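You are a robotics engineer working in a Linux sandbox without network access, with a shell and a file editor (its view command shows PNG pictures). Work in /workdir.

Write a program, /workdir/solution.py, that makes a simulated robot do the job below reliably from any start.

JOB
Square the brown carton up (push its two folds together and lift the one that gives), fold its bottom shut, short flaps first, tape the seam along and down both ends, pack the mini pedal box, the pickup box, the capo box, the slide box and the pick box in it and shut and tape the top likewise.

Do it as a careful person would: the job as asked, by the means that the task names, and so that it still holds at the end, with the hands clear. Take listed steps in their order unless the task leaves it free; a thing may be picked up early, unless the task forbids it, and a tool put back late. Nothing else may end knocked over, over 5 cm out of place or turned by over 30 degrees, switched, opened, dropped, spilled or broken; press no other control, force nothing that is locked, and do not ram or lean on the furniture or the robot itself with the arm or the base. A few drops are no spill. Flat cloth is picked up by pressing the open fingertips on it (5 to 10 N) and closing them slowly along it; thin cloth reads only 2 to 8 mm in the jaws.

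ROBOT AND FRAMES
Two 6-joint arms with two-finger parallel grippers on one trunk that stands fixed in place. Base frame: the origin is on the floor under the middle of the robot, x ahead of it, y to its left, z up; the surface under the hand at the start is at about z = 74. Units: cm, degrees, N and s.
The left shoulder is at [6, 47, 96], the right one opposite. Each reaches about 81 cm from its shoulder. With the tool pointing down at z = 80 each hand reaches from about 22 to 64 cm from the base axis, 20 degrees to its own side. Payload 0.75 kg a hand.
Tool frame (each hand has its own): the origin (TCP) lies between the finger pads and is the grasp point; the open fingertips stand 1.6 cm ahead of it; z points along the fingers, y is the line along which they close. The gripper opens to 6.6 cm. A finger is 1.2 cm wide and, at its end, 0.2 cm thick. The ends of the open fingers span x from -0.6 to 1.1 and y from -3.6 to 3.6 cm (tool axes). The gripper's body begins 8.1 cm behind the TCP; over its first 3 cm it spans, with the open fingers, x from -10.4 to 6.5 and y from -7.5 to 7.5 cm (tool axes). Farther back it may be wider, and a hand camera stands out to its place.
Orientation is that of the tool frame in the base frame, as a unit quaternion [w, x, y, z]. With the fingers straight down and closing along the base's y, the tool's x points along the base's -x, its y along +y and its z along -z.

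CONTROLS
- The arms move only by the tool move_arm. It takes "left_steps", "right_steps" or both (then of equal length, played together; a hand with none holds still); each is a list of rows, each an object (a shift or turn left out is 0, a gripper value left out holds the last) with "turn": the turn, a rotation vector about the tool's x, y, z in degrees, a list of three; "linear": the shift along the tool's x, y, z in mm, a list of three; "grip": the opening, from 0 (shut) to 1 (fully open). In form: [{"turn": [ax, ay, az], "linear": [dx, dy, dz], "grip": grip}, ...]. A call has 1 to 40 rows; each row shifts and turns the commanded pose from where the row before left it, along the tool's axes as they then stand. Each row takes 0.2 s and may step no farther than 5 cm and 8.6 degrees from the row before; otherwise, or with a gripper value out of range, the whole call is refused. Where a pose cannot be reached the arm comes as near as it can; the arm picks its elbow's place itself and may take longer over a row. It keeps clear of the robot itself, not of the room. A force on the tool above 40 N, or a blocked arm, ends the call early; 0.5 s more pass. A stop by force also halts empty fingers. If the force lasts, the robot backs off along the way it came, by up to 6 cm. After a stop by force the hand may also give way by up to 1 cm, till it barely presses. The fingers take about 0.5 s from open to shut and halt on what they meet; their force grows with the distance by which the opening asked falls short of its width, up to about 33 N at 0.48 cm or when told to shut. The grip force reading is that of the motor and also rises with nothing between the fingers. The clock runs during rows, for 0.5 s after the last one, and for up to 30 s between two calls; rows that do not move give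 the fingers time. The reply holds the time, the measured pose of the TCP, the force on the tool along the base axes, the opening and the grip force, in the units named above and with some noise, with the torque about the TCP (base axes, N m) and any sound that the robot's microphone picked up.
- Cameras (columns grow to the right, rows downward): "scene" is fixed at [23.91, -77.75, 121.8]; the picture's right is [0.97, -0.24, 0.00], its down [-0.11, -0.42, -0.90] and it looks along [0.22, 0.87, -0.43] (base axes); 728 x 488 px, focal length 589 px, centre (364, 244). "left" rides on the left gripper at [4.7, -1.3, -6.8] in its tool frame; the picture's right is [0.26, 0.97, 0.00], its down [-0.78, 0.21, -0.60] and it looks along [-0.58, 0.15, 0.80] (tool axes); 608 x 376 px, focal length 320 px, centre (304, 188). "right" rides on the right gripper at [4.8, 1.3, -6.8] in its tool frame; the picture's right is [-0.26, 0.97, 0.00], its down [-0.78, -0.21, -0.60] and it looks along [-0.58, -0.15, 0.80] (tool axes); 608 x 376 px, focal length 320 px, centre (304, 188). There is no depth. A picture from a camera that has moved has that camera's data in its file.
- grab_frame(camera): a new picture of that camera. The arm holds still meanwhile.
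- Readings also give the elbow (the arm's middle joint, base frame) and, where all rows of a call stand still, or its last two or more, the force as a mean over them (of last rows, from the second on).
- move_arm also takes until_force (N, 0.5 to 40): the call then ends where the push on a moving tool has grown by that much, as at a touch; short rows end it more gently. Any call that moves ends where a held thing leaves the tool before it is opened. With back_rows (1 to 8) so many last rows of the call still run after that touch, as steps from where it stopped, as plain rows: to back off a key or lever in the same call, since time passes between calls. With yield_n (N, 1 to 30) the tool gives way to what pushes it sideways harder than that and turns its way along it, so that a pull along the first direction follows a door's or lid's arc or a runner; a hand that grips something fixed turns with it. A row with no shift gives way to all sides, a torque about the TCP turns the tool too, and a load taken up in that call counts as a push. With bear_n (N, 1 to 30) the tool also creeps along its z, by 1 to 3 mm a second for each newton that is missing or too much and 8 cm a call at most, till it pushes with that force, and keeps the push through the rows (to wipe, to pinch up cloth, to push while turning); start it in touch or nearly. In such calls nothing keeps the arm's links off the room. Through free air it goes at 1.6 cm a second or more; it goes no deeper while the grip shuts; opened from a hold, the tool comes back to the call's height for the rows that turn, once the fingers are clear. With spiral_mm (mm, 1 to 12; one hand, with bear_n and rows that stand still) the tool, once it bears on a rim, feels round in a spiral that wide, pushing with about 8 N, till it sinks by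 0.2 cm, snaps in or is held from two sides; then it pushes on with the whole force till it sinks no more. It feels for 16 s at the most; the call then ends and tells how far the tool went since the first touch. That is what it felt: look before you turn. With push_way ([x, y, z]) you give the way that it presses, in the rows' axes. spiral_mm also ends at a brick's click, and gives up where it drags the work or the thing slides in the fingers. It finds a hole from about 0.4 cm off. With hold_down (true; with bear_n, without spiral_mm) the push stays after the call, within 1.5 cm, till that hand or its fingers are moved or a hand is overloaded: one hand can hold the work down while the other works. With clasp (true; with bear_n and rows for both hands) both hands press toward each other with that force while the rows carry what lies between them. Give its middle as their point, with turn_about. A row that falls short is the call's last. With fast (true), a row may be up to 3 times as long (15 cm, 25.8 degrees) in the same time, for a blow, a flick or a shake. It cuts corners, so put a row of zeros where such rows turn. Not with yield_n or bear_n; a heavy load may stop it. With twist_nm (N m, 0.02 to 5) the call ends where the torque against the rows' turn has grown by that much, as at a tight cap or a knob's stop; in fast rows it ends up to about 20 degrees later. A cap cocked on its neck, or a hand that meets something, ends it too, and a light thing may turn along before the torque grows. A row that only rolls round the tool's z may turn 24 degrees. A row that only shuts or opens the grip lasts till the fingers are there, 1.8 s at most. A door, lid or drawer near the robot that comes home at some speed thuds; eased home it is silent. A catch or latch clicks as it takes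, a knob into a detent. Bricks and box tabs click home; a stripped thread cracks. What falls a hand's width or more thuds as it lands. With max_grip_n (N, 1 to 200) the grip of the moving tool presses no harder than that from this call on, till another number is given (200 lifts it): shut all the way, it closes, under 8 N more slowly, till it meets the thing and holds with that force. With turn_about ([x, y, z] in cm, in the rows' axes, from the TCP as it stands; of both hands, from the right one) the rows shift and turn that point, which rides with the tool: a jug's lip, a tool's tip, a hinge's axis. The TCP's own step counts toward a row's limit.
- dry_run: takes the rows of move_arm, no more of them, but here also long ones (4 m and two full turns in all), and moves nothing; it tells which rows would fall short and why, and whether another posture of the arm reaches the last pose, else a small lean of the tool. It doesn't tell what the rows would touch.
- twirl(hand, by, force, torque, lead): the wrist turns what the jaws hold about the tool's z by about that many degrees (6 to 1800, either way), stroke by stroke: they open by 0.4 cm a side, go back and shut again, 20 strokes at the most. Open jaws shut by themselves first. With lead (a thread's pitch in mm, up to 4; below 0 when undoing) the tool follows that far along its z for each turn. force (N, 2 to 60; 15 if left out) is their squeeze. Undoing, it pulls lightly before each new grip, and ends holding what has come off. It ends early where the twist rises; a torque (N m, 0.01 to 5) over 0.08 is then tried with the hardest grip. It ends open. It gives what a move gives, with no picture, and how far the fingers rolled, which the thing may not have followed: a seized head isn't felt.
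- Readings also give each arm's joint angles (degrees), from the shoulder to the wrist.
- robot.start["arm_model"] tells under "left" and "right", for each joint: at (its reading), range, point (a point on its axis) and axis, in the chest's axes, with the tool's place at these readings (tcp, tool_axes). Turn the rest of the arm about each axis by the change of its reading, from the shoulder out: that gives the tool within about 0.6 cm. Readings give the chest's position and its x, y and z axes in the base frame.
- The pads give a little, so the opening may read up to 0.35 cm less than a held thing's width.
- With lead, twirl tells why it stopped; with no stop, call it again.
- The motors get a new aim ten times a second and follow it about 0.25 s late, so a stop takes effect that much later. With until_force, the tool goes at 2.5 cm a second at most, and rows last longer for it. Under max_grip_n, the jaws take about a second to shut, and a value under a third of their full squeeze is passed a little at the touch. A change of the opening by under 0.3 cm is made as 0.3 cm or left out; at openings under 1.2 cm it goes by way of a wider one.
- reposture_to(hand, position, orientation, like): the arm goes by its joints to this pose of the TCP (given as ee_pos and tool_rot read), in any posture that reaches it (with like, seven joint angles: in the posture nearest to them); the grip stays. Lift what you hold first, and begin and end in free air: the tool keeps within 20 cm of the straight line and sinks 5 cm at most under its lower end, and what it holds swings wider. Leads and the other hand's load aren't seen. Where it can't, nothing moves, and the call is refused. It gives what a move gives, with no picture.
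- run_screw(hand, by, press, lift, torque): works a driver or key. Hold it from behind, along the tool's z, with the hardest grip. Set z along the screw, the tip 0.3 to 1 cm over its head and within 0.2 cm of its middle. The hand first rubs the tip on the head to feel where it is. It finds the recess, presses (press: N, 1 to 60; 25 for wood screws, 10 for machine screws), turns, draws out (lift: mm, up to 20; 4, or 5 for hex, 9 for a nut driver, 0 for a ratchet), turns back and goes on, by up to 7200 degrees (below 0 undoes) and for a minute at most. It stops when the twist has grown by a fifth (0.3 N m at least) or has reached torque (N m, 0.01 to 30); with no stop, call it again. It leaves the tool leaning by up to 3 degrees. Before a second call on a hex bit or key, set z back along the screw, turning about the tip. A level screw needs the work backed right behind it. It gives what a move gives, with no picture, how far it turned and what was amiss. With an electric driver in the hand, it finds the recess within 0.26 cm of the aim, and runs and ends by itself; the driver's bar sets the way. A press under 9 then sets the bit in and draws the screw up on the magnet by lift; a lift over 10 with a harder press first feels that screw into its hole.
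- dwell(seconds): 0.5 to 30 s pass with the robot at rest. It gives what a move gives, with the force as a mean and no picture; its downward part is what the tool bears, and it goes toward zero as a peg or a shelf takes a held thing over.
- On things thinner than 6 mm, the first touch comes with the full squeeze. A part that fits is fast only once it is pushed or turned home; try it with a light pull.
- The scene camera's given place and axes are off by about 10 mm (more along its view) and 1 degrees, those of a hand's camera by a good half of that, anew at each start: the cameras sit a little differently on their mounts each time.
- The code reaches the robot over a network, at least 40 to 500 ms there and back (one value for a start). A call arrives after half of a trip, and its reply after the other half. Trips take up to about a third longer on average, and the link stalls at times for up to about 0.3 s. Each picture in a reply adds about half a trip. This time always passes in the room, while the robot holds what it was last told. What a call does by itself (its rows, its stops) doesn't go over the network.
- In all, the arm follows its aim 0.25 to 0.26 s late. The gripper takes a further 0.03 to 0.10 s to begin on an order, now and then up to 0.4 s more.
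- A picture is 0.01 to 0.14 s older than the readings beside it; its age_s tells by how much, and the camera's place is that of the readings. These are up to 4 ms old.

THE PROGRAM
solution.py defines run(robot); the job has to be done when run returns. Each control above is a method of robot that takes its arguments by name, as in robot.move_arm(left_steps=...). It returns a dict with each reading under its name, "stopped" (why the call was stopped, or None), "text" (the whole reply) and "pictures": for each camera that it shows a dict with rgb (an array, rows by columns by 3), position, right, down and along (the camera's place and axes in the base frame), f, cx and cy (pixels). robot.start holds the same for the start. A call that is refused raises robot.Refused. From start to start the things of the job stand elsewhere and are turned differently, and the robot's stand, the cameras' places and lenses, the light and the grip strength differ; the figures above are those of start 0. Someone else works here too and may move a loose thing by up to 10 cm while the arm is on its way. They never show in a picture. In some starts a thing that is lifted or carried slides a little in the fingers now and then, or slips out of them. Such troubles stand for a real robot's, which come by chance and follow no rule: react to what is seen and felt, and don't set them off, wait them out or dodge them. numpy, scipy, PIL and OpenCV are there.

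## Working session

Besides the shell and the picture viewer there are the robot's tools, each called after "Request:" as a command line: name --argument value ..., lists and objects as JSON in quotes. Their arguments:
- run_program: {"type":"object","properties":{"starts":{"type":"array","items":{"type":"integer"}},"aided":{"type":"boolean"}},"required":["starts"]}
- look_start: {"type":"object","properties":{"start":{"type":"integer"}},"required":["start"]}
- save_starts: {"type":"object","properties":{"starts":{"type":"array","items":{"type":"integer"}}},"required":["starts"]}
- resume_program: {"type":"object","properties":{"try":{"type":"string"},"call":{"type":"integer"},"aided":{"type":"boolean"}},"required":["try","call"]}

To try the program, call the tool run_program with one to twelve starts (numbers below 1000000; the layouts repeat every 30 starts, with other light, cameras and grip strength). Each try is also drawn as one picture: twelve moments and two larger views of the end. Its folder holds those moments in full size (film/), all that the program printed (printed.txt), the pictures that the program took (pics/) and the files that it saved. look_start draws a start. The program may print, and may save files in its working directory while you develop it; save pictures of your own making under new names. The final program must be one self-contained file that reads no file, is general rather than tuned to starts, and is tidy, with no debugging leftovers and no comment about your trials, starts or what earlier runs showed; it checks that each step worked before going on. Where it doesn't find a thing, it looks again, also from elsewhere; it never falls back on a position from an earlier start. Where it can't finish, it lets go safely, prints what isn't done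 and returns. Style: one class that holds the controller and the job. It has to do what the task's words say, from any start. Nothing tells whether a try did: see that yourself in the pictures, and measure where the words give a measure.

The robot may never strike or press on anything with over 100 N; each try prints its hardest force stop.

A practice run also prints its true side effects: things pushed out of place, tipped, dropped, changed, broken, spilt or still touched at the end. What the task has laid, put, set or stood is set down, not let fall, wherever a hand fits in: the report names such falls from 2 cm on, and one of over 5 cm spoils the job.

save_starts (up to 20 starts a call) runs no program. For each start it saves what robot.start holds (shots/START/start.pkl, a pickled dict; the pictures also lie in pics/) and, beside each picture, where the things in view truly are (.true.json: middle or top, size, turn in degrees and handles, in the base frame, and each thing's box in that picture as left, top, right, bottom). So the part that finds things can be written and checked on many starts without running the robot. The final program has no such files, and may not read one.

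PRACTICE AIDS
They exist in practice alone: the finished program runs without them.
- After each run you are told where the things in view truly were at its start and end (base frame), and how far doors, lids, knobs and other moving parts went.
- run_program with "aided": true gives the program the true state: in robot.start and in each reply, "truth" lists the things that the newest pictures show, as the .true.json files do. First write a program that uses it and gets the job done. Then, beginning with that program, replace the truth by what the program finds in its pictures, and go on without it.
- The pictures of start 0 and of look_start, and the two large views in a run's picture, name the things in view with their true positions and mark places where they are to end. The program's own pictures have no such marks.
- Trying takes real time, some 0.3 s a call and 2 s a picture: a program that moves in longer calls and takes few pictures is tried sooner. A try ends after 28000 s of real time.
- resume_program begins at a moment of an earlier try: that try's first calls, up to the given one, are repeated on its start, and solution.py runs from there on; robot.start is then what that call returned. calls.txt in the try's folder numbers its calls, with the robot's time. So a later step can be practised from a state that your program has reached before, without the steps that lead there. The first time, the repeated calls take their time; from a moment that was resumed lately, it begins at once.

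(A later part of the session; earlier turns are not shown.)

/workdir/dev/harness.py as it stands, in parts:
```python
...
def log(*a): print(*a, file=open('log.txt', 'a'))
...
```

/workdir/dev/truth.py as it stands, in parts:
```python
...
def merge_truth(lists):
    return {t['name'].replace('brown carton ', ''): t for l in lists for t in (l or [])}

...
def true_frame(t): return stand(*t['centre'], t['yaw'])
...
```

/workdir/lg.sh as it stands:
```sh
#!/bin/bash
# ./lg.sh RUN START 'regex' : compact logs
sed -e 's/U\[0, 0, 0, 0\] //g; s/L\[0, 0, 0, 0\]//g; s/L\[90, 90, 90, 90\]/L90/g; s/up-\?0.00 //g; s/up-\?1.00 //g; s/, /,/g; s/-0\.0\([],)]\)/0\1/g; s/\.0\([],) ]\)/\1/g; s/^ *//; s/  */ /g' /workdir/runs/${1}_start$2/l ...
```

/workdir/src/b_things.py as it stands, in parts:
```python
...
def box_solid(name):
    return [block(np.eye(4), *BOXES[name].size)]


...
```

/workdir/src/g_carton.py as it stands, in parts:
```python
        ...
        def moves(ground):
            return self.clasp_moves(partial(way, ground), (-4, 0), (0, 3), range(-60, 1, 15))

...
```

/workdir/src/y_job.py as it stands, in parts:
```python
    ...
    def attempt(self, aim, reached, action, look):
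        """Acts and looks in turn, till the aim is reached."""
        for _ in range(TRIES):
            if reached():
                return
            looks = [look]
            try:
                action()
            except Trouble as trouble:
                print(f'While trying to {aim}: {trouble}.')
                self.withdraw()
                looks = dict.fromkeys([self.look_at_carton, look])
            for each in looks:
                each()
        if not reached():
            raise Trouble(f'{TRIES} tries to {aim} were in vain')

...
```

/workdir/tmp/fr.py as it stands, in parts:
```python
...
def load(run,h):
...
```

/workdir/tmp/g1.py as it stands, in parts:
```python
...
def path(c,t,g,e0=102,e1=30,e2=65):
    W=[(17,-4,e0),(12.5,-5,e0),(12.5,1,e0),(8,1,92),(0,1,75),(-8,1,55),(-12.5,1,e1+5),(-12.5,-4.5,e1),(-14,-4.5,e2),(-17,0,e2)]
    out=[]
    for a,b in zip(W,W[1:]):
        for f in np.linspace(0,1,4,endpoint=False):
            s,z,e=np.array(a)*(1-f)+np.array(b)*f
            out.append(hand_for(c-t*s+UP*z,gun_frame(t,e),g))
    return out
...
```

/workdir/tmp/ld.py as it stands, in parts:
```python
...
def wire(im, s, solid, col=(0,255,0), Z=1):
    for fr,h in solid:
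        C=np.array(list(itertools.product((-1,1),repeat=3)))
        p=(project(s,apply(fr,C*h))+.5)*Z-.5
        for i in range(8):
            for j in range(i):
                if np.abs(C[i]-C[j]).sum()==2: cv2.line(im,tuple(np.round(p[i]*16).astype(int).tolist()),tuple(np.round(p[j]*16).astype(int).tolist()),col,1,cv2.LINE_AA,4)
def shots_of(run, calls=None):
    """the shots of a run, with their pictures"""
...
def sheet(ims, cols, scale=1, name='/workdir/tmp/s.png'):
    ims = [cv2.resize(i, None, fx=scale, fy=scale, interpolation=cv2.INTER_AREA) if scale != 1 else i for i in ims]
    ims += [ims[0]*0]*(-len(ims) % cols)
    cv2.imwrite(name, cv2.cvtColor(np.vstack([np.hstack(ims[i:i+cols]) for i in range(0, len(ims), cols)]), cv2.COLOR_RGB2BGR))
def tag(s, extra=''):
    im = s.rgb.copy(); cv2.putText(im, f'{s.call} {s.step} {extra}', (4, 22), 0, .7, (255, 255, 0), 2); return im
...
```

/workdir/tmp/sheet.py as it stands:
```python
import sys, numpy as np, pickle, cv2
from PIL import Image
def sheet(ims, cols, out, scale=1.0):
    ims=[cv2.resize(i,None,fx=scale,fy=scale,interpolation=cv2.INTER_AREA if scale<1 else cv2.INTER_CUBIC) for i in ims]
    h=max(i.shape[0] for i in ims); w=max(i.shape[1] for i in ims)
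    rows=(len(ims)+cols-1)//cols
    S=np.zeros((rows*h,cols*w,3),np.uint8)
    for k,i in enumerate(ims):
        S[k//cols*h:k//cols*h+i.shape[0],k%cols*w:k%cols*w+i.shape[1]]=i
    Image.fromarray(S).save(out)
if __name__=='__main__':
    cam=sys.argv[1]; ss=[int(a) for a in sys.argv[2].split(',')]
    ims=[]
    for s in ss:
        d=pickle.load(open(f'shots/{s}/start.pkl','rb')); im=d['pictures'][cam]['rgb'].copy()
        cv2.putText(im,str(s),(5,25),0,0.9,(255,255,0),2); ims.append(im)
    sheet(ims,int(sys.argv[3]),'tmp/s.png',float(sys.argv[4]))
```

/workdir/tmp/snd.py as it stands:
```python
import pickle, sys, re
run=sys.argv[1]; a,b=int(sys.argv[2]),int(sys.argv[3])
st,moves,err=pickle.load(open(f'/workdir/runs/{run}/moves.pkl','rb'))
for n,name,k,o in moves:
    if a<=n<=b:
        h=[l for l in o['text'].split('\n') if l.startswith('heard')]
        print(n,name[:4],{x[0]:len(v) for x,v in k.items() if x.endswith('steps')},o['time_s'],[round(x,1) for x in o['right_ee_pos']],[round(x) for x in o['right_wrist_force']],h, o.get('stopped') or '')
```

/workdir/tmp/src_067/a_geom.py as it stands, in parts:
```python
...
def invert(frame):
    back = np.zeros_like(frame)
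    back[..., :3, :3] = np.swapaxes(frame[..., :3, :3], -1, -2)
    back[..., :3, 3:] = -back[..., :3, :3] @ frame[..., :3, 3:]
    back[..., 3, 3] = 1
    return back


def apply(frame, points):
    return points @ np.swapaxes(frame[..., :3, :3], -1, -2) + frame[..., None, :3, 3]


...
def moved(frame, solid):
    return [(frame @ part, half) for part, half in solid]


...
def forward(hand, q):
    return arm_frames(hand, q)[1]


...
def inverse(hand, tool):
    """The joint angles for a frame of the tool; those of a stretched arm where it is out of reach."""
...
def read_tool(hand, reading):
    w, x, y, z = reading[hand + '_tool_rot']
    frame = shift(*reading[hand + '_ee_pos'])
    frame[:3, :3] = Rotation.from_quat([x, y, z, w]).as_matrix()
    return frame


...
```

```bash
cd /workdir; ./lg.sh 071 94 'pedal' | head -40 | cut -c1-260
```

```text
24 survey box mini pedal box (54.4,16.7,76.6,-84) (0.7,-0.2,0,-0) t0 
301 pedal close mini pedal box (54.3,16.8,76.6,-85) (0.6,-0.1,0,-1) t0 
303 pedal gripped the mini pedal box 5.15 e [0,-0.1,0] [0.1,-0.1,0.2] F [7,-4,6] [2,2,-1] 
307 pedal down mini pedal box e [-0.1,-0.1,0.4] [0.1,-0.1,0.3] F [1,-1,5] [2,2,0] 
311 pedal box mini pedal box (33.1,-0.5,76.2,-0) (0.5,0.2,0,-0) t0 
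314 pedal close mini pedal box (33,-0.7,76.2,0) (0.4,0,0,0) t0 
316 pedal gripped the mini pedal box 0 e [-0.1,0,0] [-0.1,0.1,-0.1] F [6,-2,2] [1,5,4] 
317 pedal WITHDRAW <run_path>.Trouble: the mini pedal box is not between the fingers
323 pedal see (36.9,-26.7,79.2,12) sh91 U[-41,-2,3,0] L90 like 0.32 TRUE (36.7,-26.5,79.3,12) sh91 U[-41,0,0,0] L90 
325 pedal box mini pedal box (36.6,-6.4,76.2,40) (0.5,-0.2,-0.4,-1) t90 
328 pedal close mini pedal box (36.4,-5.9,76.2,40) (0.3,0.3,-0.4,-1) t90 
330 pedal gripped the mini pedal box 4.37 e [-0.2,0.1,0.1] [0,-0.1,-0.1] F [6,-2,1] [2,3,7] 
331 pedal WITHDRAW <run_path>.Trouble: the mini pedal box is not between the fingers
337 pedal see (36.8,-26.7,79.2,12) sh90 U[-39,-2,3,0] L90 like 0.33 TRUE (36.7,-26.5,79.3,12) sh91 U[-41,0,0,0] L90 
339 pedal box mini pedal box (36.6,-6.5,76.2,38) (0.6,-0.4,-0.4,-3) t90 
342 pedal close mini pedal box (36.4,-5.7,76.2,40) (0.4,0.4,-0.4,-1) t90 
344 pedal gripped the mini pedal box 4.37 e [-0.1,0.1,0] [-0.1,0,0] F [6,-2,2] [-4,-6,4] 
345 pedal WITHDRAW <run_path>.Trouble: the mini pedal box is not between the fingers
351 pedal see (36.8,-26.7,79.2,12) sh90 U[-39,-2,3,0] L90 like 0.32 TRUE (36.7,-26.5,79.3,12) sh91 U[-41,0,0,0] L90 
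353 pedal box mini pedal box (36.3,-6.2,76.2,38) (0.5,-0.3,-0.4,-3) t90 
356 pedal close mini pedal box (36.2,-5.6,76.2,41) (0.4,0.3,-0.4,-0) t90 
358 pedal gripped the mini pedal box 4.37 e [-0.1,0,0] [0.1,0,-0.1] F [6,-2,1] [4,5,7] 
359 pedal WITHDRAW <run_path>.Trouble: the mini pedal box is not between the fingers
365 pedal see (36.8,-26.7,79.2,12) sh90 U[-39,-3,3,0] L90 like 0.32 TRUE (36.7,-26.5,79.3,12) sh91 U[-41,0,0,0] L90 
367 pedal box mini pedal box (36.3,-6.1,76.2,39) (0.6,-0.3,-0.4,-2) t90 
370 pedal close mini pedal box (36.2,-5.3,76.2,40) (0.5,0.5,-0.4,-1) t90 
372 pedal gripped the mini pedal box 4.37 e [-0.2,0.3,-0.2] [0.1,0,-0.1] F [6,-3,2] [1,4,8] 
373 pedal WITHDRAW <run_path>.Trouble: the mini pedal box is not between the fingers
379 pedal see (36.8,-26.7,79.2,12) sh90 U[-39,-3,3,0] L90 like 0.32 TRUE (36.7,-26.5,79.3,12) sh91 U[-41,0,0,0] L90 
381 pedal box mini pedal box (36.2,-6,76.2,38) (0.6,-0.4,-0.4,-2) t90 
384 pedal close mini pedal box (35.9,-5.3,76.2,40) (0.3,0.3,-0.4,-0) t90 
386 pedal gripped the mini pedal box 4.37 e [0,0,-0.1] [0,-0.1,0] F [6,-3,2] [-2,-2,5] 
387 pedal WITHDRAW <run_path>.Trouble: the mini pedal box is not between the fingers
393 pedal see (36.8,-26.7,79.2,12) sh91 U[-39,-2,3,0] L90 like 0.32 TRUE (36.7,-26.5,79.3,12) sh91 U[-41,0,0,0] L90 
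395 pedal box mini pedal box (36,-5.7,76.2,40) (0.5,-0.2,-0.4,-0) t90 
398 pedal close mini pedal box (36,-5.1,76.2,40) (0.5,0.4,-0.4,-0) t90 
400 pedal gripped the mini pedal box 4.37 e [-0.2,0.1,0.1] [0,-0.2,-0.2] F [6,-2,2] [2,5,8] 
401 pedal WITHDRAW <run_path>.Trouble: the mini pedal box is not between the fingers
407 pedal see (36.8,-26.7,79.2,12) sh90 U[-40,-3,3,0] L90 like 0.32 TRUE (36.7,-26.5,79.3,12) sh91 U[-41,0,0,0] L90 
409 pedal box mini pedal box (36.1,-5.8,76.2,38) (0.6,-0.4,-0.4,-2) t90 
```

```bash
cd /workdir; ls runs/071_start94 | head -30; ls runs/071_start94/pics | awk -F_ '$1>=305 && $1<=330'; sed -n 312,320p runs/071_start94/calls.txt | cut -c1-200; python3 tmp/snd.py 071_start94 305 330; cat tmp/ld.py; cat tmp/v.py
```

```text
calls.txt
ck_long.pkl
ck_pedal.pkl
ck_pickup.pkl
ck_short.pkl
ck_slide.pkl
ck_square.pkl
ck_stand.pkl
ck_tape.pkl
ck_turn.pkl
film
film.png
log.txt
moves.pkl
pics
printed.txt
shots.pkl
solution.py
307_right.json
307_right.png
311_left.json
311_left.png
322_left.json
322_left.png
325_right.json
325_right.png
330_right.json
330_right.png
312 829.3 s move_arm
313 833.3 s move_arm
314 833.6 s grab_frame
315 836.9 s move_arm
316 838.7 s move_arm
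317 840.5 s move_arm
318 844.4 s move_arm
319 846.0 s move_arm
320 849.7 s move_arm
305 move {'l': 14} 813.1 [34.1, -38.3, 108.3] [3, 2, -2] [] 
306 move {'l': 4} 814.7 [34.1, -38.3, 108.3] [3, 1, -1] [] 
307 move {'l': 4} 816.3 [34.1, -38.3, 108.3] [2, 2, 0] [] 
308 move {'l': 3} 817.9 [34.1, -38.3, 108.3] [4, 1, -1] [] 
309 move {'l': 6} 820.0 [34.1, -38.3, 108.4] [3, 1, 0] [] 
310 move {'l': 7} 822.2 [34.2, -38.3, 108.4] [4, 2, -1] [] 
312 move {'l': 25} 829.3 [34.1, -38.3, 108.4] [4, 1, 0] [] 
313 move {'r': 16} 833.3 [28.9, -0.7, 87.6] [-6, -15, 1] [] 
315 move {'r': 9} 836.9 [32.8, -0.0, 80.2] [-4, 2, 29] [] 
316 move {'r': 3} 838.7 [32.6, -0.6, 77.9] [1, 5, 4] [] 
317 move {'r': 3} 840.5 [32.6, -0.7, 77.8] [-1, 2, 3] [] 
318 move {'r': 15} 844.4 [31.1, -0.6, 97.7] [0, -1, -7] [] 
319 move {'l': 4} 846.0 [31.1, -0.6, 97.8] [2, -2, -6] [] 
320 move {'l': 14, 'r': 14} 849.7 [34.0, -38.0, 108.1] [10, 4, 4] [] 
321 move {'l': 18, 'r': 18} 854.1 [21.1, -33.0, 106.0] [7, 5, 4] [] 
324 move {'l': 6} 859.4 [21.0, -33.0, 106.0] [5, 4, 2] [] 
326 move {'l': 13} 864.1 [21.0, -33.1, 106.0] [4, 3, 1] [] 
327 move {'r': 13} 867.5 [33.5, -8.8, 87.5] [1, 3, 5] [] 
329 move {'r': 10} 871.3 [36.1, -6.0, 77.8] [3, 3, 4] [] 
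330 move {'r': 3} 873.0 [36.1, -6.0, 77.7] [2, 3, 7] [] 
import sys, glob, pickle, json
sys.path.insert(0,'/workdir')
for f in sorted(glob.glob('/workdir/src/[a-c]*_*.py')): exec(compile(open(f).read(),f,'exec'))
exec(compile(open('/workdir/dev/truth.py').read(),'truth','exec'))
np.set_printoptions(precision=2, suppress=True, linewidth=200)
def load_shots(run):
    S = pickle.load(open(f'/workdir/runs/{run}/shots.pkl','rb'))
    fs = sorted([f for f in glob.glob(f'/workdir/runs/{run}/pics/*.png') if 'scene' not in f and '/000_' not in f], key=lambda f:int(f.split('/')[-1].split('_')[0]))
    return S, fs
def wire(im, s, solid, col=(0,255,0), Z=1):
    for fr,h in solid:
        C=np.array(list(itertools.product((-1,1),repeat=3)))
        p=(project(s,apply(fr,C*h))+.5)*Z-.5
        for i in range(8):
            for j in range(i):
                if np.abs(C[i]-C[j]).sum()==2: cv2.line(im,tuple(np.round(p[i]*16).astype(int).tolist()),tuple(np.round(p[j]*16).astype(int).tolist()),col,1,cv2.LINE_AA,4)
def shots_of(run, calls=None):
    """the shots of a run, with their pictures"""
    S, fs = load_shots(run)
    assert len(S) == len(fs), (len(S), len(fs))
    out = []
    for s, f in zip(S, fs):
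        if calls is None or s.call in calls or s.step in calls:
            s.rgb = cv2.cvtColor(cv2.imread(f), cv2.COLOR_BGR2RGB); s.run = run; out.append(s)
    return out
def sheet(ims, cols, scale=1, name='/workdir/tmp/s.png'):
    ims = [cv2.resize(i, None, fx=scale, fy=scale, interpolation=cv2.INTER_AREA) if scale != 1 else i for i in ims]
    ims += [ims[0]*0]*(-len(ims) % cols)
    cv2.imwrite(name, cv2.cvtColor(np.vstack([np.hstack(ims[i:i+cols]) for i in range(0, len(ims), cols)]), cv2.COLOR_RGB2BGR))
def tag(s, extra=''):
    im = s.rgb.copy(); cv2.putText(im, f'{s.call} {s.step} {extra}', (4, 22), 0, .7, (255, 255, 0), 2); return im
def ready(s):
    o = OTHER[s.hand]
    s.free = free_view(s, *arm_balls(o, s.state['q'][o], hand_balls(o, s.state['width'][o]))); s.edges = None
    return s
def groups(run, pred=lambda s: True):
    """shots taken together"""
    G = []
    for s in shots_of(run):
        if not pred(s): continue
        if G and G[-1][-1].call == s.call - 1: G[-1].append(s)
        else: G.append([s])
    return G
RUNS65 = ['065_start%d' % k for k in (50, 48, 56, 38, 42, 33, 52, 44)]
def level(c):
    if not lying(c): return changed(c, frame=stand(*origin(c.frame)[:2], ON_FLAPS if c.frame[2,3]>83 else ON_BOTTOM, yaw_of(c.frame)))
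    g=ground_of(c); return changed(c, frame=lying_carton(stand(g[0,3],g[1,3],TABLE,yaw_of(g)),c.shear).frame)
def dots(im, s, solid, col, around=[]):
    P=edge_pieces(solid); v=seen_pieces(s,P,solid+around); px=project(s,P).reshape(-1,2,2)[v]
    for a,b in px: cv2.circle(im,tuple(np.rint((a+b)/2).astype(int).tolist()),1,col,-1)
    return im
import sys, glob, numpy as np, cv2, os
from PIL import Image
sys.path.insert(0,'/workdir/tmp')
from sheet import sheet
cols=int(sys.argv[1]); sc=float(sys.argv[2]); fs=sys.argv[3:]
ims=[]
for f in fs:
    im=np.array(Image.open(f).convert('RGB')); cv2.putText(im,os.path.basename(f)[:-4],(5,20),0,0.6,(255,255,0),2); ims.append(im)
sheet(ims,cols,'/workdir/tmp/s.png',sc)
```

```bash
cd /workdir; cat > tmp/q6.py <<'E'
exec(open('/workdir/tmp/ld.py').read())
S=shots_of('071_start94',[311,314,325,328])
ims=[]
for s in S:
    im=tag(s)
    wire(im,s,moved(s.state['boxes']['mini pedal box'],box_solid('mini pedal box')))
    ims.append(im)
sheet(ims,2,0.9)
E
python3 tmp/q6.py; cat dev/harness.py
```

```text
# ---------------------------------------------------------------- practice only: harness (truth is only logged)
import os, pickle, glob, json, time, traceback
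np.set_printoptions(precision=1, suppress=True, linewidth=200)
START = int(os.getcwd().split('start')[-1]) if 'start' in os.getcwd() else 0
def log(*a): print(*a, file=open('log.txt', 'a'))
def short(aim):
    for k, v in (('square', 'square'), ('stand the', 'stand'), ('turn the', 'turn'), ('raise the', 'tow'), ('put the', 'home')):
        if aim.startswith(k): return v
    w = aim.split(); two = '2' * ('top' in w)
    return w[-2] if w[0] == 'pack' else 'tape' + two if w[0] == 'tape' else w[2] + two

class Spy:
    def __init__(s, robot): s.robot = robot; s.start = robot.start; s.Refused = robot.Refused; s.n = 0; s.truth = []; s.heard = []; s.log = []; s.time = 0; s.moves = []
    def __getattr__(s, name):
        def call(**k):
            o = getattr(s.robot, name)(**k); s.n += 1; s.time = o.get('time_s', s.time)
            if name != 'grab_frame': s.moves.append((s.n, name, k, {a: b for a, b in o.items() if a not in ('pictures', 'truth')}))
            if name == 'grab_frame': s.truth.append(o.get('truth'))
            s.heard += [l[7:] for l in o.get('text', '').split('\n') if l.startswith('heard')]
            if o.get('stopped'): log('  STOP', s.n, o['stopped'][:150])
            return o
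        return call

class Dev(CartonPacker):
    NOTES = (); step = 'survey'; UNTIL = None; marks = ''
    def picture(s, hand):
        shot = super().picture(hand); shot.call = s.robot.n; shot.truth = s.robot.truth[-1]; shot.step = s.step
        shot.state = {k: getattr(s, k, None) for k in ('carton', 'gun', 'gun_in_hand', 'tray', 'leaflet')}; shot.state['boxes'] = dict(s.boxes)
        shot.state['q'] = {h: s.joints(h) for h in HANDS}; shot.state['width'] = {h: s.width(h) for h in HANDS}; shot.state['load'] = s.load and s.load.solid
        s.robot.log.append(changed(shot, rgb=None, free=None)); s.kept.append((s.robot.log[-1], shot)) if s.step == 'survey' else None
        return shot
    def latest(s, n=4): return merge_truth(s.robot.truth[-(n if s.step != 'survey' else 40):])
    def off(s, a, b, period=360): return '(%.1f,%.1f,%.1f,%.0f)' % (*(origin(a) - origin(b)), wrap(yaw_of(a) - yaw_of(b), period))
    def note(s, *a):
        n, T = s.robot.n, s.latest(); heard, s.robot.heard = s.robot.heard, []; heard = ' '.join(h[:34] for h in heard)
        if a[0] == 'carton':
            c = true_carton(T, a[1]); return log(n, s.step, 'see', carton_text(a[1]), 'like %.2f' % likeness(a[2], carton_solid(a[1]), s.around('carton', *s.packed)), 'TRUE', c and carton_text(c), heard)
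        if a[0] == 'check':
            c = true_carton(s.latest(2), s.carton); return log(n, s.step, 'check', *[np.round(x).astype(int) for x in a[1:]], c and s.off(s.carton.frame, c.frame), heard)
        if a[0] == 'gun': return log(n, s.step, 'gun', pose_text(s.gun), 'red tape gun' in T and s.off(s.gun, true_frame(T['red tape gun'])), heard)
        if a[0] in ('box', 'close'):
            f = s.boxes[a[1]] if a[0] == 'box' else a[2]
            return log(n, s.step, a[0], a[1], f is not None and pose_text(f), a[1] in T and (s.off(f, true_frame(T[a[1]]), 180) if f is not None else 'T' + pose_text(true_frame(T[a[1]]))), a[1] in T and 't%d' % T[a[1]]['tilt'], heard)
        if a[0] == 'grip':
            g = invert(s.gun_in_hand); t = 'red tape gun' in T and s.true_grip(T['red tape gun'])
            return log(n, s.step, 'grip', *[f'{origin(x)} phi{atan(x[0, 2], -x[2, 2]):.1f}' for x in (g, t) if x is not False], s.width('right'), heard)
        if a[0] == 'cells': print(' ', s.step, a[1])
        c = None
        if s.NOTES == 'all' or a[0] in s.NOTES:
            s.robot.grab_frame(camera='scene'); T = s.latest(1); c = true_carton(T, s.carton)
            if 'red tape gun' in T and s.load and 'gun' in s.load.names and c is not None:
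                g = s.true_grip(T['red tape gun']); R = invert(c.frame) @ s.tool('right') @ invert(g) @ ROLLER
                a = a + ('roller', origin(R) - vec(0, 0, TOP), 'e%.0f phi%.0f' % (atan(-R[2, 0], R[0, 0]), atan(g[0, 2], -g[2, 2])))
        err = [(origin(s.tool(h)) - origin(s.aimed(h))).round(1).tolist() for h in HANDS]
        log(n, s.step, *[np.round(np.array(x) * 1.0, 2).tolist() if not isinstance(x, str) else x for x in a], 'e', *err, 'F', *[[round(x) for x in s.reading[h + '_wrist_force']] for h in HANDS], carton_text(c) if c else '', heard)
    def true_grip(s, t):
        tool = s.tool('right'); c = vec(*t['centre']); w = tool[:3, :3].T @ (c - t['handles'][0])
        gy = vec(0, np.sign(w[1]), 0); gx = unit(w * vec(1, 0, 1)); G = shift(*c); G[:3, :3] = tool[:3, :3] @ np.c_[gx, gy, np.cross(gx, gy)]
        return invert(G) @ tool
    def survey(s):
        if s.step != 'survey': return
        s.kept = []; super().survey(); T = s.latest()
        for a, b in s.kept: a.camera, a.tool = b.camera, b.tool
        s.kept = None
        log('table', s.table, 'leaflet', s.leaflet is not None and pose_text(s.leaflet), 'carton leaflet' in T and pose_text(true_leaflet(T['carton leaflet'])),
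            'tray', s.tray is not None and pose_text(s.tray), 'blue order tray' in T and pose_text(true_tray(T['blue order tray'])))
    def withdraw(s): log(s.robot.n, s.step, 'WITHDRAW', traceback.format_exc().strip().split('\n')[-1][:150]); super().withdraw()
    def attempt(s, aim, *rest):
        name = short(aim)
        if getattr(s, 'skip_to', None) not in (None, name): return
        if s.step == s.UNTIL: raise Trouble('enough')
        if getattr(s, 'skip_to', None) is None:
            s.wait(.5); d = {k: v for k, v in s.__dict__.items() if k != 'robot'}; d['reading'] = {k: v for k, v in s.reading.items() if k not in ('pictures', 'truth')}
            pickle.dump({**d, 'call': s.robot.n, 'skip_to': name}, open(f'ck_{name}.pkl', 'wb')); s.marks += f' {name}:{s.robot.n}'
        s.skip_to, s.step = None, name; super().attempt(aim, *rest)

def practise(robot, cls):
    spy = Spy(robot); j = cls(spy) if robot.start['time_s'] == 0 else cls.__new__(cls); t0 = time.time()
    if robot.start['time_s'] > 0:
        for f in sorted(glob.glob(f'/workdir/runs/*_start{START}/ck_*.pkl'))[::-1]:
            d = pickle.load(open(f, 'rb'))
            if abs(d['reading']['time_s'] - robot.start['time_s']) < .3 and norm(vec(*d['reading']['right_ee_pos']) - robot.start['right_ee_pos']) < .1: break
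        else: raise RuntimeError('no checkpoint')
        spy.n = d.pop('call'); j.__dict__.update(d); j.robot = spy; j.step = 'resumed'; j.marks = ''; print('resumed', f)
    try: j.do_job()
    finally:
        log(j.marks); print(j.marks.split()[-1:], 'end %.0f s, real %.0f, cpu %.0f' % (spy.time, time.time() - t0, time.process_time()))
        pickle.dump(spy.log, open('shots.pkl', 'wb')); pickle.dump(({a: b for a, b in robot.start.items() if a not in ('pictures', 'truth')}, spy.moves, j.errors), open('moves.pkl', 'wb'))
```

View /workdir/tmp/s.png

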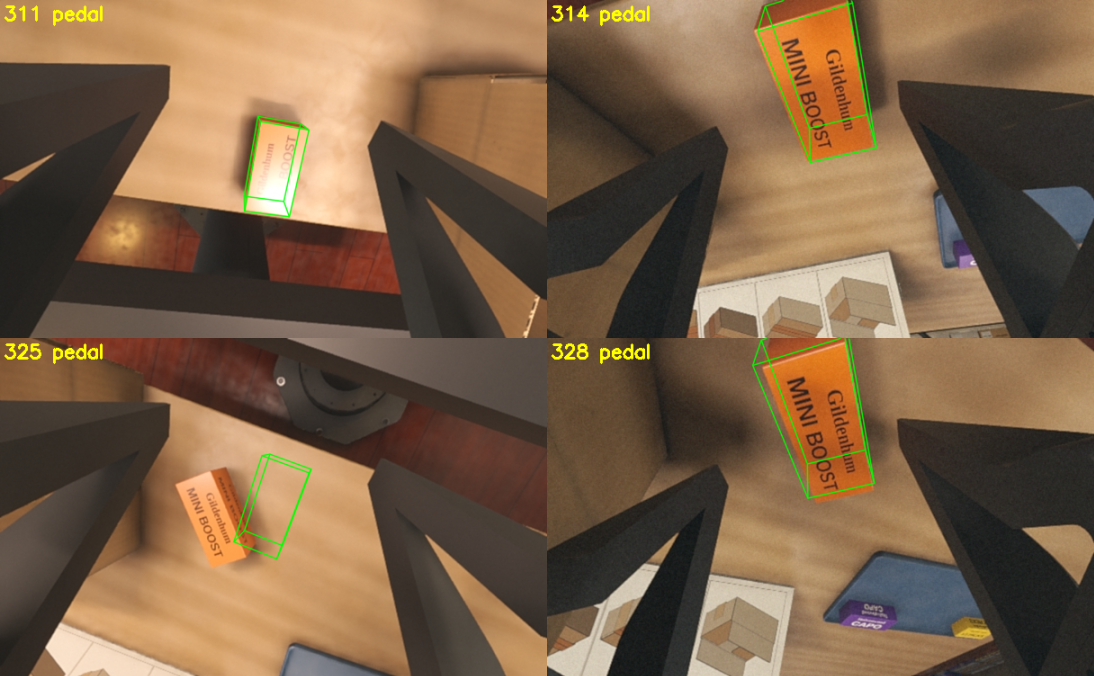

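```bash
cd /workdir; cat > tmp/q7.py <<'E'
exec(open('/workdir/tmp/ld.py').read())
import os
def tool_at(M, err, n, h):
    o=[m for m in M if m[0]==n][0][3]
    return forward(h, inverse(h, read_tool(h,o))+err[h][:6]), o
for run in sorted(glob.glob('/workdir/runs/071_*'))+sorted(glob.glob('/workdir/runs/067_*')):
    run=os.path.basename(run)
    st,M,err=pickle.load(open(f'/workdir/runs/{run}/moves.pkl','rb'))
    S=pickle.load(open(f'/workdir/runs/{run}/shots.pkl','rb'))
    for l in open(f'/workdir/runs/{run}/log.txt'):
        if ' close mini pedal' in l:
            n=int(l.split()[0]); s=[x for x in S if x.call==n][0]; h=s.hand
            T=merge_truth([s.truth]); B=true_frame(T['mini pedal box'])
            try: t,o=tool_at(M,err,n+1,h); t2,o2=tool_at(M,err,n+2,h)
            except: continue
            R=invert(B)@t; tips=apply(R,np.array([[0.25,-3.3,1.6],[0.25,3.3,1.6]]))
            R2=invert(B)@t2
            print(run[4:],n,h[0],'tips y',tips[:,1],'z',tips[:,2],'tilt %.0f yaw %.0f slant %.0f'%(np.degrees(np.arcsin(R[2,1])),np.degrees(np.arcsin(R[0,1])),np.degrees(np.arcsin(R[0,2]))),'Fz',o[h+'_wrist_force'][2],o2[h+'_grip_width'], l.split('box')[1].split()[1])
E
python3 tmp/q7.py
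```

```text
start100 314 l tips y [-3.17  3.43] z [0.48 0.48] tilt -0 yaw -1 slant -0 Fz 3.8 5.15 (0.1,0.5,-0.0,1)
start100 327 r tips y [-3.11  3.49] z [0.18 0.19] tilt 0 yaw 0 slant 9 Fz 3.8 5.15 (0.5,0.4,-0.0,0)
start101 300 l tips y [ 2.95 -3.65] z [0.42 0.43] tilt 0 yaw -0 slant -0 Fz 4.0 5.13 (-0.3,0.1,-0.0,-0)
start101 313 r tips y [ 3.11 -3.49] z [0.23 0.22] tilt -0 yaw 0 slant -9 Fz 5.0 5.13 (-0.3,0.3,-0.0,-0)
start105 289 l tips y [-4.02  2.58] z [0.29 0.31] tilt 0 yaw 1 slant -0 Fz 4.3 5.13 (0.8,-0.3,-0.0,-1)
start105 302 r tips y [-3.82  2.78] z [0.49 0.53] tilt 0 yaw 0 slant 9 Fz 4.2 5.13 (0.3,-0.5,-0.0,-0)
start107 309 l tips y [ 2.72 -3.88] z [0.15 0.18] tilt 0 yaw 0 slant 0 Fz 4.0 5.15 (-0.4,0.3,-0.0,0)
start107 322 r tips y [ 3.22 -3.38] z [0.4 0.4] tilt 0 yaw -0 slant -9 Fz 3.6 5.15 (-0.2,0.1,-0.0,-0)
start109 327 l tips y [-3.81  2.79] z [0.46 0.42] tilt -0 yaw -1 slant -0 Fz 4.6 5.16 (-0.5,0.3,-0.0,1)
start109 340 r tips y [ 3.33 -3.27] z [0.33 0.32] tilt -0 yaw 0 slant -9 Fz 4.1 5.16 (-0.2,0.0,-0.0,0)
start92 314 l tips y [-3.05  3.55] z [-0.07 -0.06] tilt 0 yaw -0 slant -0 Fz 5.6 5.14 (0.2,0.2,-0.0,0)
start92 327 r tips y [-3.81  2.79] z [0.28 0.29] tilt 0 yaw -0 slant 9 Fz 4.7 5.14 (0.3,0.1,-0.0,0)
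start94 301 l tips y [ 2.77 -3.83] z [0.29 0.27] tilt -0 yaw -1 slant 0 Fz 3.8 5.15 (0.6,-0.1,-0.0,-1)
start94 314 r tips y [-2.58  4.01] z [2.47 2.65] tilt 2 yaw -0 slant 10 Fz 28.8 0.0 (0.4,-0.0,-0.0,0)
start94 328 r tips y [-3.36  3.24] z [-0.23 -0.24] tilt -0 yaw 1 slant 9 Fz 4.5 4.37 (0.3,0.3,-0.4,-1)
start94 342 r tips y [-3.2  3.4] z [-0.17 -0.13] tilt 0 yaw 1 slant 9 Fz 4.4 4.37 (0.4,0.4,-0.4,-1)
start94 356 r tips y [-3.32  3.28] z [-0.21 -0.19] tilt 0 yaw 0 slant 9 Fz 5.2 4.37 (0.4,0.3,-0.4,-0)
start94 370 r tips y [-3.29  3.31] z [-0.18 -0.15] tilt 0 yaw 1 slant 9 Fz 4.5 4.37 (0.5,0.5,-0.4,-1)
start94 384 r tips y [-3.19  3.41] z [-0.03 -0.02] tilt 0 yaw 0 slant 9 Fz 3.5 4.37 (0.3,0.3,-0.4,-0)
start94 398 r tips y [-3.4  3.2] z [-0.26 -0.26] tilt 0 yaw 0 slant 9 Fz 3.6 4.37 (0.5,0.4,-0.4,-0)
start94 412 r tips y [-3.14  3.46] z [-0.08 -0.04] tilt 0 yaw -0 slant 9 Fz 4.4 4.37 (0.4,0.4,-0.4,0)
start94 426 r tips y [-4.14  2.46] z [-0.02 -0.04] tilt -0 yaw 0 slant 9 Fz 3.9 4.37 (0.9,-0.2,-0.4,-0)
start94 440 r tips y [-3.41  3.19] z [-0.11 -0.13] tilt -0 yaw 1 slant 9 Fz 4.5 4.37 (0.3,0.3,-0.4,-1)
start94 454 r tips y [-3.25  3.35] z [-0.08 -0.08] tilt -0 yaw 1 slant 9 Fz 4.3 4.37 (0.4,0.3,-0.4,-1)
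start96 296 l tips y [ 3.22 -3.38] z [0.38 0.34] tilt -0 yaw 0 slant 0 Fz 3.0 5.15 (-0.6,-0.1,-0.0,0)
start96 309 r tips y [-3.82  2.78] z [0.02 0.02] tilt 0 yaw -0 slant 9 Fz 4.0 5.15 (-0.6,0.3,-0.0,0)
start97 293 l tips y [-2.96  3.64] z [0.27 0.27] tilt -0 yaw 0 slant 0 Fz 5.3 5.15 (-0.3,0.3,-0.0,0)
start97 306 r tips y [-3.1  3.5] z [0.2  0.22] tilt 0 yaw -1 slant 9 Fz 4.8 5.15 (-0.2,0.2,-0.0,0)
start99 309 l tips y [-3.12  3.48] z [0.32 0.32] tilt -0 yaw -1 slant 0 Fz 5.3 5.13 (0.0,0.2,-0.0,1)
start99 322 r tips y [-2.92  3.68] z [0.31 0.33] tilt 0 yaw -1 slant 9 Fz 4.9 5.16 (0.2,0.3,-0.0,1)
start61 302 l tips y [-3.33  3.27] z [0.66 0.69] tilt 0 yaw 1 slant 0 Fz 3.3 5.14 (0.5,-0.4,-0.0,-1)
start61 315 r tips y [ 3.33 -3.27] z [0.29 0.33] tilt 0 yaw -1 slant -9 Fz 4.2 5.14 (0.2,-0.0,-0.0,-1)
start65 315 l tips y [-3.78  2.82] z [0.39 0.4 ] tilt 0 yaw 1 slant -0 Fz 4.9 5.16 (0.3,-0.4,-0.0,-1)
start65 328 r tips y [-3.5  3.1] z [0.27 0.28] tilt 0 yaw 1 slant 9 Fz 3.8 5.16 (0.1,-0.3,-0.0,-1)
start68 328 l tips y [-3.69  2.91] z [0.23 0.27] tilt 0 yaw 0 slant -0 Fz 4.7 5.17 (0.4,-0.2,-0.0,0)
start68 341 r tips y [-3.61  2.99] z [0.19 0.17] tilt -0 yaw 1 slant 9 Fz 3.1 5.17 (0.2,-0.2,-0.0,-1)
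start72 377 l tips y [-3.49  3.11] z [0.12 0.06] tilt -0 yaw 0 slant -0 Fz 3.7 5.16 (-0.2,-0.3,-0.0,-0)
start72 390 r tips y [ 2.85 -3.75] z [0.27 0.27] tilt -0 yaw -0 slant -9 Fz 5.2 5.16 (-0.2,-0.1,-0.0,-0)
start72 404 r tips y [ 3.06 -3.54] z [0.15 0.14] tilt -0 yaw -1 slant -9 Fz 5.0 5.16 (-0.3,-0.2,-0.0,-1)
start76 354 l tips y [-3.61  2.99] z [0.37 0.37] tilt -0 yaw -0 slant -0 Fz 3.7 5.16 (-0.5,-0.1,-0.0,0)
start76 367 r tips y [-3.26  3.34] z [0.3  0.28] tilt -0 yaw 0 slant 9 Fz 3.8 5.16 (-0.4,0.1,-0.0,0)
start78 317 r tips y [7.66 1.28] z [ 9.79 10.71] tilt 8 yaw -13 slant -11 Fz -0.5 6.59 (0.5,0.6,-0.0,0)
start78 328 r tips y [ 2.68 -3.7 ] z [0.06 1.76] tilt 15 yaw -0 slant -9 Fz 3.4 5.44 (0.4,0.6,-0.0,-0)
start81 308 l tips y [ 3.62 -2.98] z [0.36 0.37] tilt 0 yaw -1 slant -0 Fz 3.8 5.15 (0.5,-0.7,-0.0,-0)
start81 321 r tips y [ 3.78 -2.82] z [0.2 0.2] tilt 0 yaw -1 slant -9 Fz 3.4 5.15 (0.1,-0.3,-0.0,-0)
start82 327 l tips y [-3.52  2.86] z [0.06 1.73] tilt 15 yaw 1 slant -9 Fz 4.5 5.44 (-0.3,-0.4,-0.0,-1)
start82 340 r tips y [-3.34  3.26] z [0.27 0.33] tilt 1 yaw -0 slant 9 Fz 4.4 5.16 (-0.3,-0.1,-0.0,0)
```

```bash
cd /workdir; grep -l "slipped out" runs/06*/printed.txt runs/07*/printed.txt | while read f; do echo $f $(grep -c "slipped out" $f) $(grep "slipped out" $f | sed 's/While trying to //; s/: what the/|/; s/hand held.*//' | tr '\n' ' '); done; ls -d runs/06[5-9]* runs/07* | wc -l; ./lg.sh 066 42 'tape' | cut -c1-200 | head -30; sed -n '/^def slack/,/^def /p' src/a_geom.py
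```

```text
runs/066_start42/printed.txt 1 tape the bottom| right
runs/066_start44/printed.txt 1 pack the slide box| right
runs/067_start72/printed.txt 2 pack the mini pedal box| right pack the capo box| right
runs/067_start78/printed.txt 1 tape the bottom| right
runs/071_start105/printed.txt 2 pack the capo box| left pack the capo box| right
runs/071_start109/printed.txt 1 pack the pickup box| left
37
117 tape gun (41,-67.1,76.9,1) (-0.3,-0.2,0,0) 
121 tape gripped the handle 2.17 e [-0.5,0.2,0.3] [-0.1,-0.1,0] F [5,-7,3] [-7,6,4] 
129 tape grip [-5.8 -1.6 -0.2] phi53.6 [-5.8 -1.8 -0.2] phi54.5 2.17 
132 tape check [253 216 253 145] [850 895 850 628] [0 1 0 1] (-0.3,-0.2,0,0) 
134 tape held e [0.5,-1.1,5.4] [0,0,0.5] F [2,-5,26] [-15,-1,-11] 
135 tape roll [13.06,-5.5,102,0,0] e [0.5,-1.1,5.4] [0.3,-0.2,-0.4] F [2,-4,27] [21,3,0] 
136 tape roll [12.56,-5.5,102,7,0] e [0.5,-1.1,5.4] [0.5,-0.8,-0.2] F [1,-1,27] [23,2,0] 
136 tape felt 1.12 e [0.5,-1.1,5.4] [0.5,-0.8,-0.2] F [1,-1,27] [23,2,0] 
137 tape roll [12.56,-5.5,102,7,0] e [0.5,-1.1,5.4] [0.7,-0.9,-0.2] F [1,-2,28] [20,0,-2] 
137 tape felt 0.77 e [0.5,-1.1,5.4] [0.7,-0.9,-0.2] F [1,-2,28] [20,0,-2] 
138 tape roll [12.56,-5.5,102,7,0] e [0.5,-1.1,5.4] [0.9,-1.1,0] F [1,-2,27] [24,1,-1] 
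138 tape felt 0.33 e [0.5,-1.1,5.4] [0.9,-1.1,0] F [1,-2,27] [24,1,-1] 
139 tape roll [12.56,-2.5,102,7,-2] e [0.5,-1.1,5.4] [1,-1.2,-0.5] F [1,-1,26] [6,-4,-13] rip
139 tape felt -0.03 e [0.5,-1.1,5.4] [1,-1.2,-0.5] F [1,-1,26] [6,-4,-13] 
140 tape roll [10.96,2,102,0,0] e [0.5,-1.1,5.4] [0.2,0,-0.3] F [1,-1,26] [20,6,4] rip
141 tape roll [10.96,1.2,102,0,7] e [0.5,-1.1,5.4] [0.1,0.2,1.2] F [0,-2,28] [-5,-1,2] rip
141 tape felt 0.38 e [0.5,-1.1,5.4] [0.1,0.2,1.2] F [0,-2,28] [-5,-1,2] 
142 tape roll [10.96,1.2,102,0,7] e [0.6,-1.1,5.4] [0.1,0.2,1.3] F [1,-1,26] [12,2,13] 
142 tape felt 0.25 e [0.6,-1.1,5.4] [0.1,0.2,1.3] F [1,-1,26] [12,2,13] 
143 tape roll [8,1.2,97,2,7] e [0.5,-1.1,5.4] [0,0,1.6] F [0,0,27] [14,4,11] rip,rip
143 tape felt 0.02 e [0.5,-1.1,5.4] [0,0,1.6] F [0,0,27] [14,4,11] 
144 tape roll [5,1.2,92,2,7] e [0.5,-1.1,5.4] [0.1,0,1.9] F [0,-2,26] [12,5,13] rip
144 tape felt -0.26 e [0.5,-1.1,5.4] [0.1,0,1.9] F [0,-2,26] [12,5,13] 
148 tape roll [5,1.2,92,2,7] e [0,-1,4.3] [-0.4,-0.1,1.7] F [-12,10,19] [-10,-6,-10] 
148 tape felt -0.04 e [0,-1,4.3] [-0.4,-0.1,1.7] F [-12,10,19] [-10,-6,-10] 
149 tape roll [0.5,1.2,78,2,7] e [0,-1,4.3] [0,-0.2,2.5] F [-10,10,19] [7,8,17] rip,rip
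149 tape felt -0.81 e [0,-1,4.3] [0,-0.2,2.5] F [-10,10,19] [7,8,17] 
150 tape roll [0.5,1.2,78,2,7] e [0,-1,4.3] [-0.2,-0.2,1.8] F [-9,9,20] [-5,-8,-5] 
150 tape felt -0.03 e [0,-1,4.3] [-0.2,-0.2,1.8] F [-9,9,20] [-5,-8,-5] 
151 tape roll [-4,1.2,65,2,7] e [-0.1,-1,4.3] [0.4,-0.2,1.5] F [-7,6,20] [0,-12,-1] rip
def slack(hand, paths):
    """How far paths stay from the limits of the arm, in cm; five degrees count as one."""
    q = inverse(hand, paths)
    limits = np.minimum(q - JOINT_LOW, JOINT_HIGH - q).min(-1) / 5
    reach = 60.4 - norm(wrist_of(paths) - SHOULDER[hand])
    jumps = np.abs(np.diff(q, axis=-2)).max((-1, -2), initial=0) > 150
    # The housing on the back of the hand can meet the forearm.
    toward_arm = -0.76 * sin(q[..., 4]) * cos(q[..., 5]) - 0.65 * cos(q[..., 4])
    housing = 13.4 * np.sqrt(1 - np.clip(toward_arm, 0, 1) ** 2) - 6
    return np.minimum(np.minimum(limits, reach), housing).min(-1) - 20 * jumps


def hand_balls(hand, opening):
```

```bash
cd /workdir; ./lg.sh 066 42 'tape' | cut -c1-170 | sed -n '31,60p' | grep -v felt; echo; ./lg.sh 067 78 'tape ' | cut -c1-170 | grep -v -E 'felt|roll' | head -14; ls runs/066_start42/pics | tail -8
```

```text
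152 tape roll [-9,1.2,41,1,7] e [-0.1,-1,4.3] [0.2,0,1.1] F [-5,4,21] [4,-14,-2] rip,rip
153 tape roll [-13.46,-0.7,33,0,0] e [-0.1,-1,4.3] [-0.1,0,-0.1] F [-3,4,20] [-1,4,1] rip
154 tape roll [-12.56,-0.7,33,-7,0] e [-0.1,-1,4.3] [-0.2,0.2,-0.4] F [-4,4,20] [-5,21,-3] 
155 tape roll [-12.56,-0.7,33,-7,0] e [-0.1,-1.1,4.3] [-1,0.4,-0.2] F [-4,4,21] [-8,20,-3] rip
156 tape roll [-12.56,-3,31,-7,2] e [-0.1,-1.1,4.3] [-0.8,0.4,0.2] F [-3,3,21] [-5,6,2] rip
157 tape roll [-12.56,-5.5,30,-7,2] e [-0.1,-1.1,4.3] [-0.9,0.5,0.2] F [-2,3,21] [-6,6,3] 
158 tape roll [-16.56,-5.5,62,0,0] e [-0.1,-1.1,4.3] [-0.1,0.1,-0.3] F [-1,2,21] [-2,17,-2] 
159 tape roll [-18.56,6,65,0,0] e [-0.1,-1.1,4.3] [-0.3,0,-0.1] F [-2,2,21] [1,-18,-15] snap
161 tape WITHDRAW <run_path>.Trouble: what the right hand held has slipped out
167 tape see (37.4,-13.7,87.1,-36) sh90 U[90,90,90,90] like 0.26 TRUE (37.7,-13.5,87.1,-36) sh90 U[90,94,90,94] L[0,0,2,0] thud
170 tape see (37.4,-13.6,87.1,-37) sh90 U[90,90,90,90] like 0.24 TRUE (37.7,-13.5,87.1,-36) sh90 U[90,94,90,94] L[0,0,2,0] 
170 tape cells ###############| e [-0.2,0,0.2] [0,0.1,0.1] F [1,-2,-5] [-18,0,-6] 
square:25 stand:68 short:82 long:95 tape:115 turn:171

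108 tape gun (38.5,-66.7,76.9,0) (1,0.5,0,0) 
112 tape gripped the handle 2.18 e [-0.1,0.2,0.1] [-0.1,0,-0.2] F [6,-8,2] [-4,2,6] 
114 tape WITHDRAW <run_path>.Trouble: what the right hand held has slipped out
120 tape see (35.2,-18,87.1,-40) sh89 U[53,92,55,84] like 0.33 TRUE (34.7,-18.4,87.1,-41) sh89 U[53,93,54,88] L[2,0,0,0] 
122 tape gun (38.8,-67.5,76.9,1) (1.3,0.3,0,-0) 
125 tape see (35.1,-18,87.1,-40) sh90 U[53,92,54,84] like 0.35 TRUE (34.7,-18.5,87.1,-41) sh89 U[53,93,54,88] L[2,0,0,0] 
125 tape cells ...............| e [-0.1,-0.1,0.4] [-0.1,0,0] F [3,-4,-2] [-15,3,-6] 
128 tape see (35.2,-18,87.1,-40) sh90 U[53,92,53,84] like 0.34 TRUE (34.7,-18.4,87.1,-41) sh89 U[53,93,54,88] 
128 tape cells ...............| e [-0.1,0,-0.4] [-0.1,0,-0.1] F [2,19,-6] [1,0,3] 
131 tape see (35.2,-18,87.1,-40) sh90 U[53,92,53,84] like 0.33 TRUE (34.7,-18.5,87.1,-41) sh89 U[53,93,54,88] L[2,0,0,0] 
131 tape cells ...............| e [0.2,0,-0.1] [0.1,0,0.2] F [0,-1,-5] [8,-5,3] 
133 tape gun (38.9,-67,76.9,1) (1.4,0.8,0,0) 
137 tape gripped the handle 2.18 e [0.2,0.2,0.6] [0,-0.1,0] F [1,-5,0] [-6,4,4] 
145 tape grip [-5.7 -1.7 -0.5] phi51.1 [-4.7 -1. -0.5] phi51.6 2.18 
303_right.json
303_right.png
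308_scene.json
308_scene.png
311_left.json
311_left.png
312_right.json
312_right.png
```

```bash
cd /workdir; cat runs/066_start42/printed.txt | tail -8; cat > tmp/q6.py <<'E'
exec(open('/workdir/tmp/ld.py').read())
S=[s for s in shots_of('066_start42') if s.call>160 or s.call==117]
for s in S:
    T=merge_truth([s.truth]); 
    if 'red tape gun' in T: print(s.call,s.hand,T['red tape gun'])
S=[s for s in S if 'red tape gun' in merge_truth([s.truth])]
sheet([tag(s) for s in S[:1]+S[-3:]],2,0.8)
E
python3 tmp/q6.py | cut -c1-330 | tail -3; cat src/c_w_fit.py | sed -n '/^def find_coloured/,$p'
```

```text
While trying to tape the bottom: what the right hand held has slipped out.
  tape ###############|
Giving up, as 9 tries to turn the carton over were in vain. Not done: turn the carton over; pack the pickup box; pack the slide box; pack the mini pedal box; pack the capo box; pack the pick box; raise the long flap again; fold the short top flaps; fold the long top flaps; tape the top; put the tape gun back
['turn:171'] end 666 s, real 710, cpu 95
117 right {'name': 'red tape gun', 'centre': [41.3, -66.9, 76.9], 'size': [30.7, 12.5, 5.8], 'yaw': 1.0, 'tilt': 0, 'foot_top_z': [74.0, 79.8], 'handles': [[32.0, -68.7, 76.9]]}
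def find_coloured(shots, colours, patch, edges, top, guess, reach, around):
    """The level frame of a thing at a guessed one or within reach of it, or None.

    It is told by its edges, and by a patch of colour that lies `top` above its frame; glare may turn that pale.
    """
    places = coloured_places(shots, colours, patch, origin(guess @ shift(0, 0, top)), reach)
    inside, best, found = raster(16)[distance(raster(16), patch) <= 0] + vec(0, 0, top), 0, None
    for start in [guess] + [place @ shift(0, 0, -top) for place in places]:
        frame = fit_level(shots, edges, start, around)
        like = likeness(shots, moved(frame, edges), around)
        full, pale = (colour_share(shots, tones, apply(frame, inside)).mean()
                      for tones in (colours, [(hue, spread, 0.15) for hue, spread, _ in colours]))
        score = like + (full + pale) / 10
        if like > 0.18 and pale > 0.15 and score > max(best, 0.27) and distance(origin(frame)[None], around)[0] > 0:
            best, found = score, frame
    return found


def find_box(shots, name, guess, reach, around):
    solid = box_solid(name)
    frame = find_coloured(shots, [BOXES[name].colour], solid, solid, BOXES[name].size[2] / 2, guess, reach, around)
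    return None if frame is None else frame @ turn('z', 180 * (frame[:2, 0] @ guess[:2, 0] < 0))


def find_gun(shots, guess, reach, around):
    return find_coloured(shots, [RED], GUN_RED, GUN_EDGES, 2, guess, reach, around)


def find_grip(shots, tool):
    """The tool's frame on the gun that it holds, or None."""
    def grip(x, y, z, slant, skew):
        return shift(x, y, z) @ gun_grip(GUN_DROOP + slant, skew)

    def edges(*values):
        return moved(tool @ invert(grip(*values)), GUN_EDGES)

    tried = np.hstack(grid(np.arange(-4, 4.1, 0.5), (0,), np.arange(-2.5, 2.6, 0.5), np.arange(-16, 17, 2), (0,)))
    values = refine(shots, edges, tried[evidence(shots, edges(*tried.T), []).argmax()], (0.3, 0.15, 0.3, 1.5, 0.8), [])
    return grip(*values) if likeness(shots, edges(*values), []) > 0.15 else None


def find_tray(shots, guess):
    return find_coloured(shots, [TRAY_BLUE] + [kind.colour for kind in BOXES.values()], TRAY, TRAY, 1, guess, 28, [])


def find_leaflet(shots, points):
    """The leaflet's foot: roughly from the points that lie on its sheet, and then from the sheet's edges."""
    points = points[(points[:, 2] > TABLE + 5) & (points[:, 2] < TABLE + 27) & (norm(points[:, :2] - (65, -10)) < 55)]
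    if len(points) < 15:
        return None
    x, yaw = grid(np.arange(35, 85, 0.5), np.arange(-30, 31.0))
    feet = (turn('z', yaw) @ shift(x, 0, TABLE))[:, 0]
    on_sheet = np.abs(apply(invert(feet @ SHEET), points)[..., 2]) < 0.5
    best = on_sheet.sum(1).argmax()
    foot = feet[best] @ shift(0, np.median(apply(invert(feet[best]), points[on_sheet[best]])[:, 1]))
    feet = foot @ shift(0, np.arange(-16, 16, 0.25))
    foot = fit_level(shots, LEAFLET_EDGES, feet[evidence(shots, moved(feet, LEAFLET_EDGES), []).argmax()], [])
    return foot if on_sheet[best].sum() >= 15 else None


def table_edge(shots, lines, length):
    """Which of these frames lies along an edge of the table with its y; the first if the pictures show none."""
    score = evidence(shots, [block(lines, 0, length, 0)], PLATFORM)
    return origin(lines[score.argmax() if score.max() > 25 else 0])


def taped_cells(shots, carton):
    """For places up one end, along the seam and down the other end: 1 if taped, -1 if bare, 0 if not seen."""
    end = HALF_LENGTH + CARD
    places = carton.frame @ join(shift(end, 0, TOP - vec(3.2, 1.3)) @ turn('y', 90), shift(np.arange(10, -11, -2.0), 0, TOP),
                                 shift(-end, 0, TOP - vec(1.3, 3.2)) @ turn('y', -90))
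    along, across = grid((-0.3, 0, 0.3), (-4.2, -3.6, -1.3, -0.8, 0.8, 1.3, 3.6, 4.2))
    points, strip = apply(places, np.c_[along, across, 0 * along]), np.abs(across[:, 0]) < 2
    warmer, weight = np.zeros((2, len(places)))
    for shot in shots:
        light, pixels = np.log(cv2.blur(shot.rgb, (3, 3)).astype(np.float32) + 5), project(shot, points)
        warmth = looked_up(light[..., 0] - light[..., 2], pixels)
        facing = (unit(origin(shot.camera) - origin(places)) * places[:, :3, 2]).sum(1)
        seen = looked_up(shot.free, pixels).all(1) * np.maximum(facing - 0.2, 0)
        warmer, weight = warmer + seen * (np.median(warmth[:, strip], 1) - np.median(warmth[:, ~strip], 1)), weight + seen
    return np.sign(warmer - 0.2 * weight)
```

View /workdir/tmp/s.png

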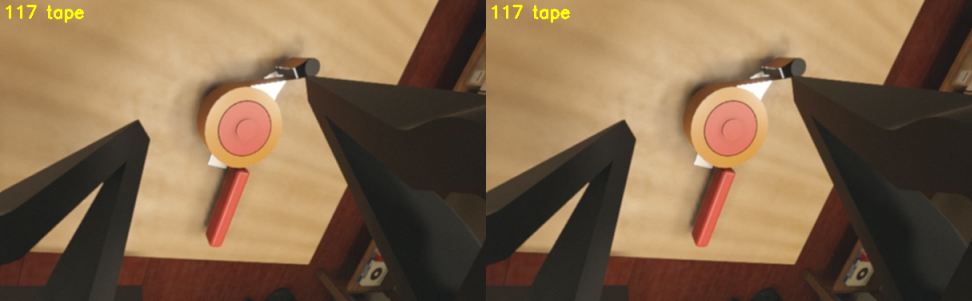

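```bash
cd /workdir; ls runs/066_start42/film; python3 tmp/v.py 2 0.7 $(ls runs/066_start42/film/* | sed -n '8p;9p;12p;13p')
```

```text
00_0s.png
01_27s.png
02_82s.png
03_127s.png
04_156s.png
05_195s.png
06_242s.png
07_300s.png
08_377s.png
09_494s.png
10_571s.png
11_666s.png
```

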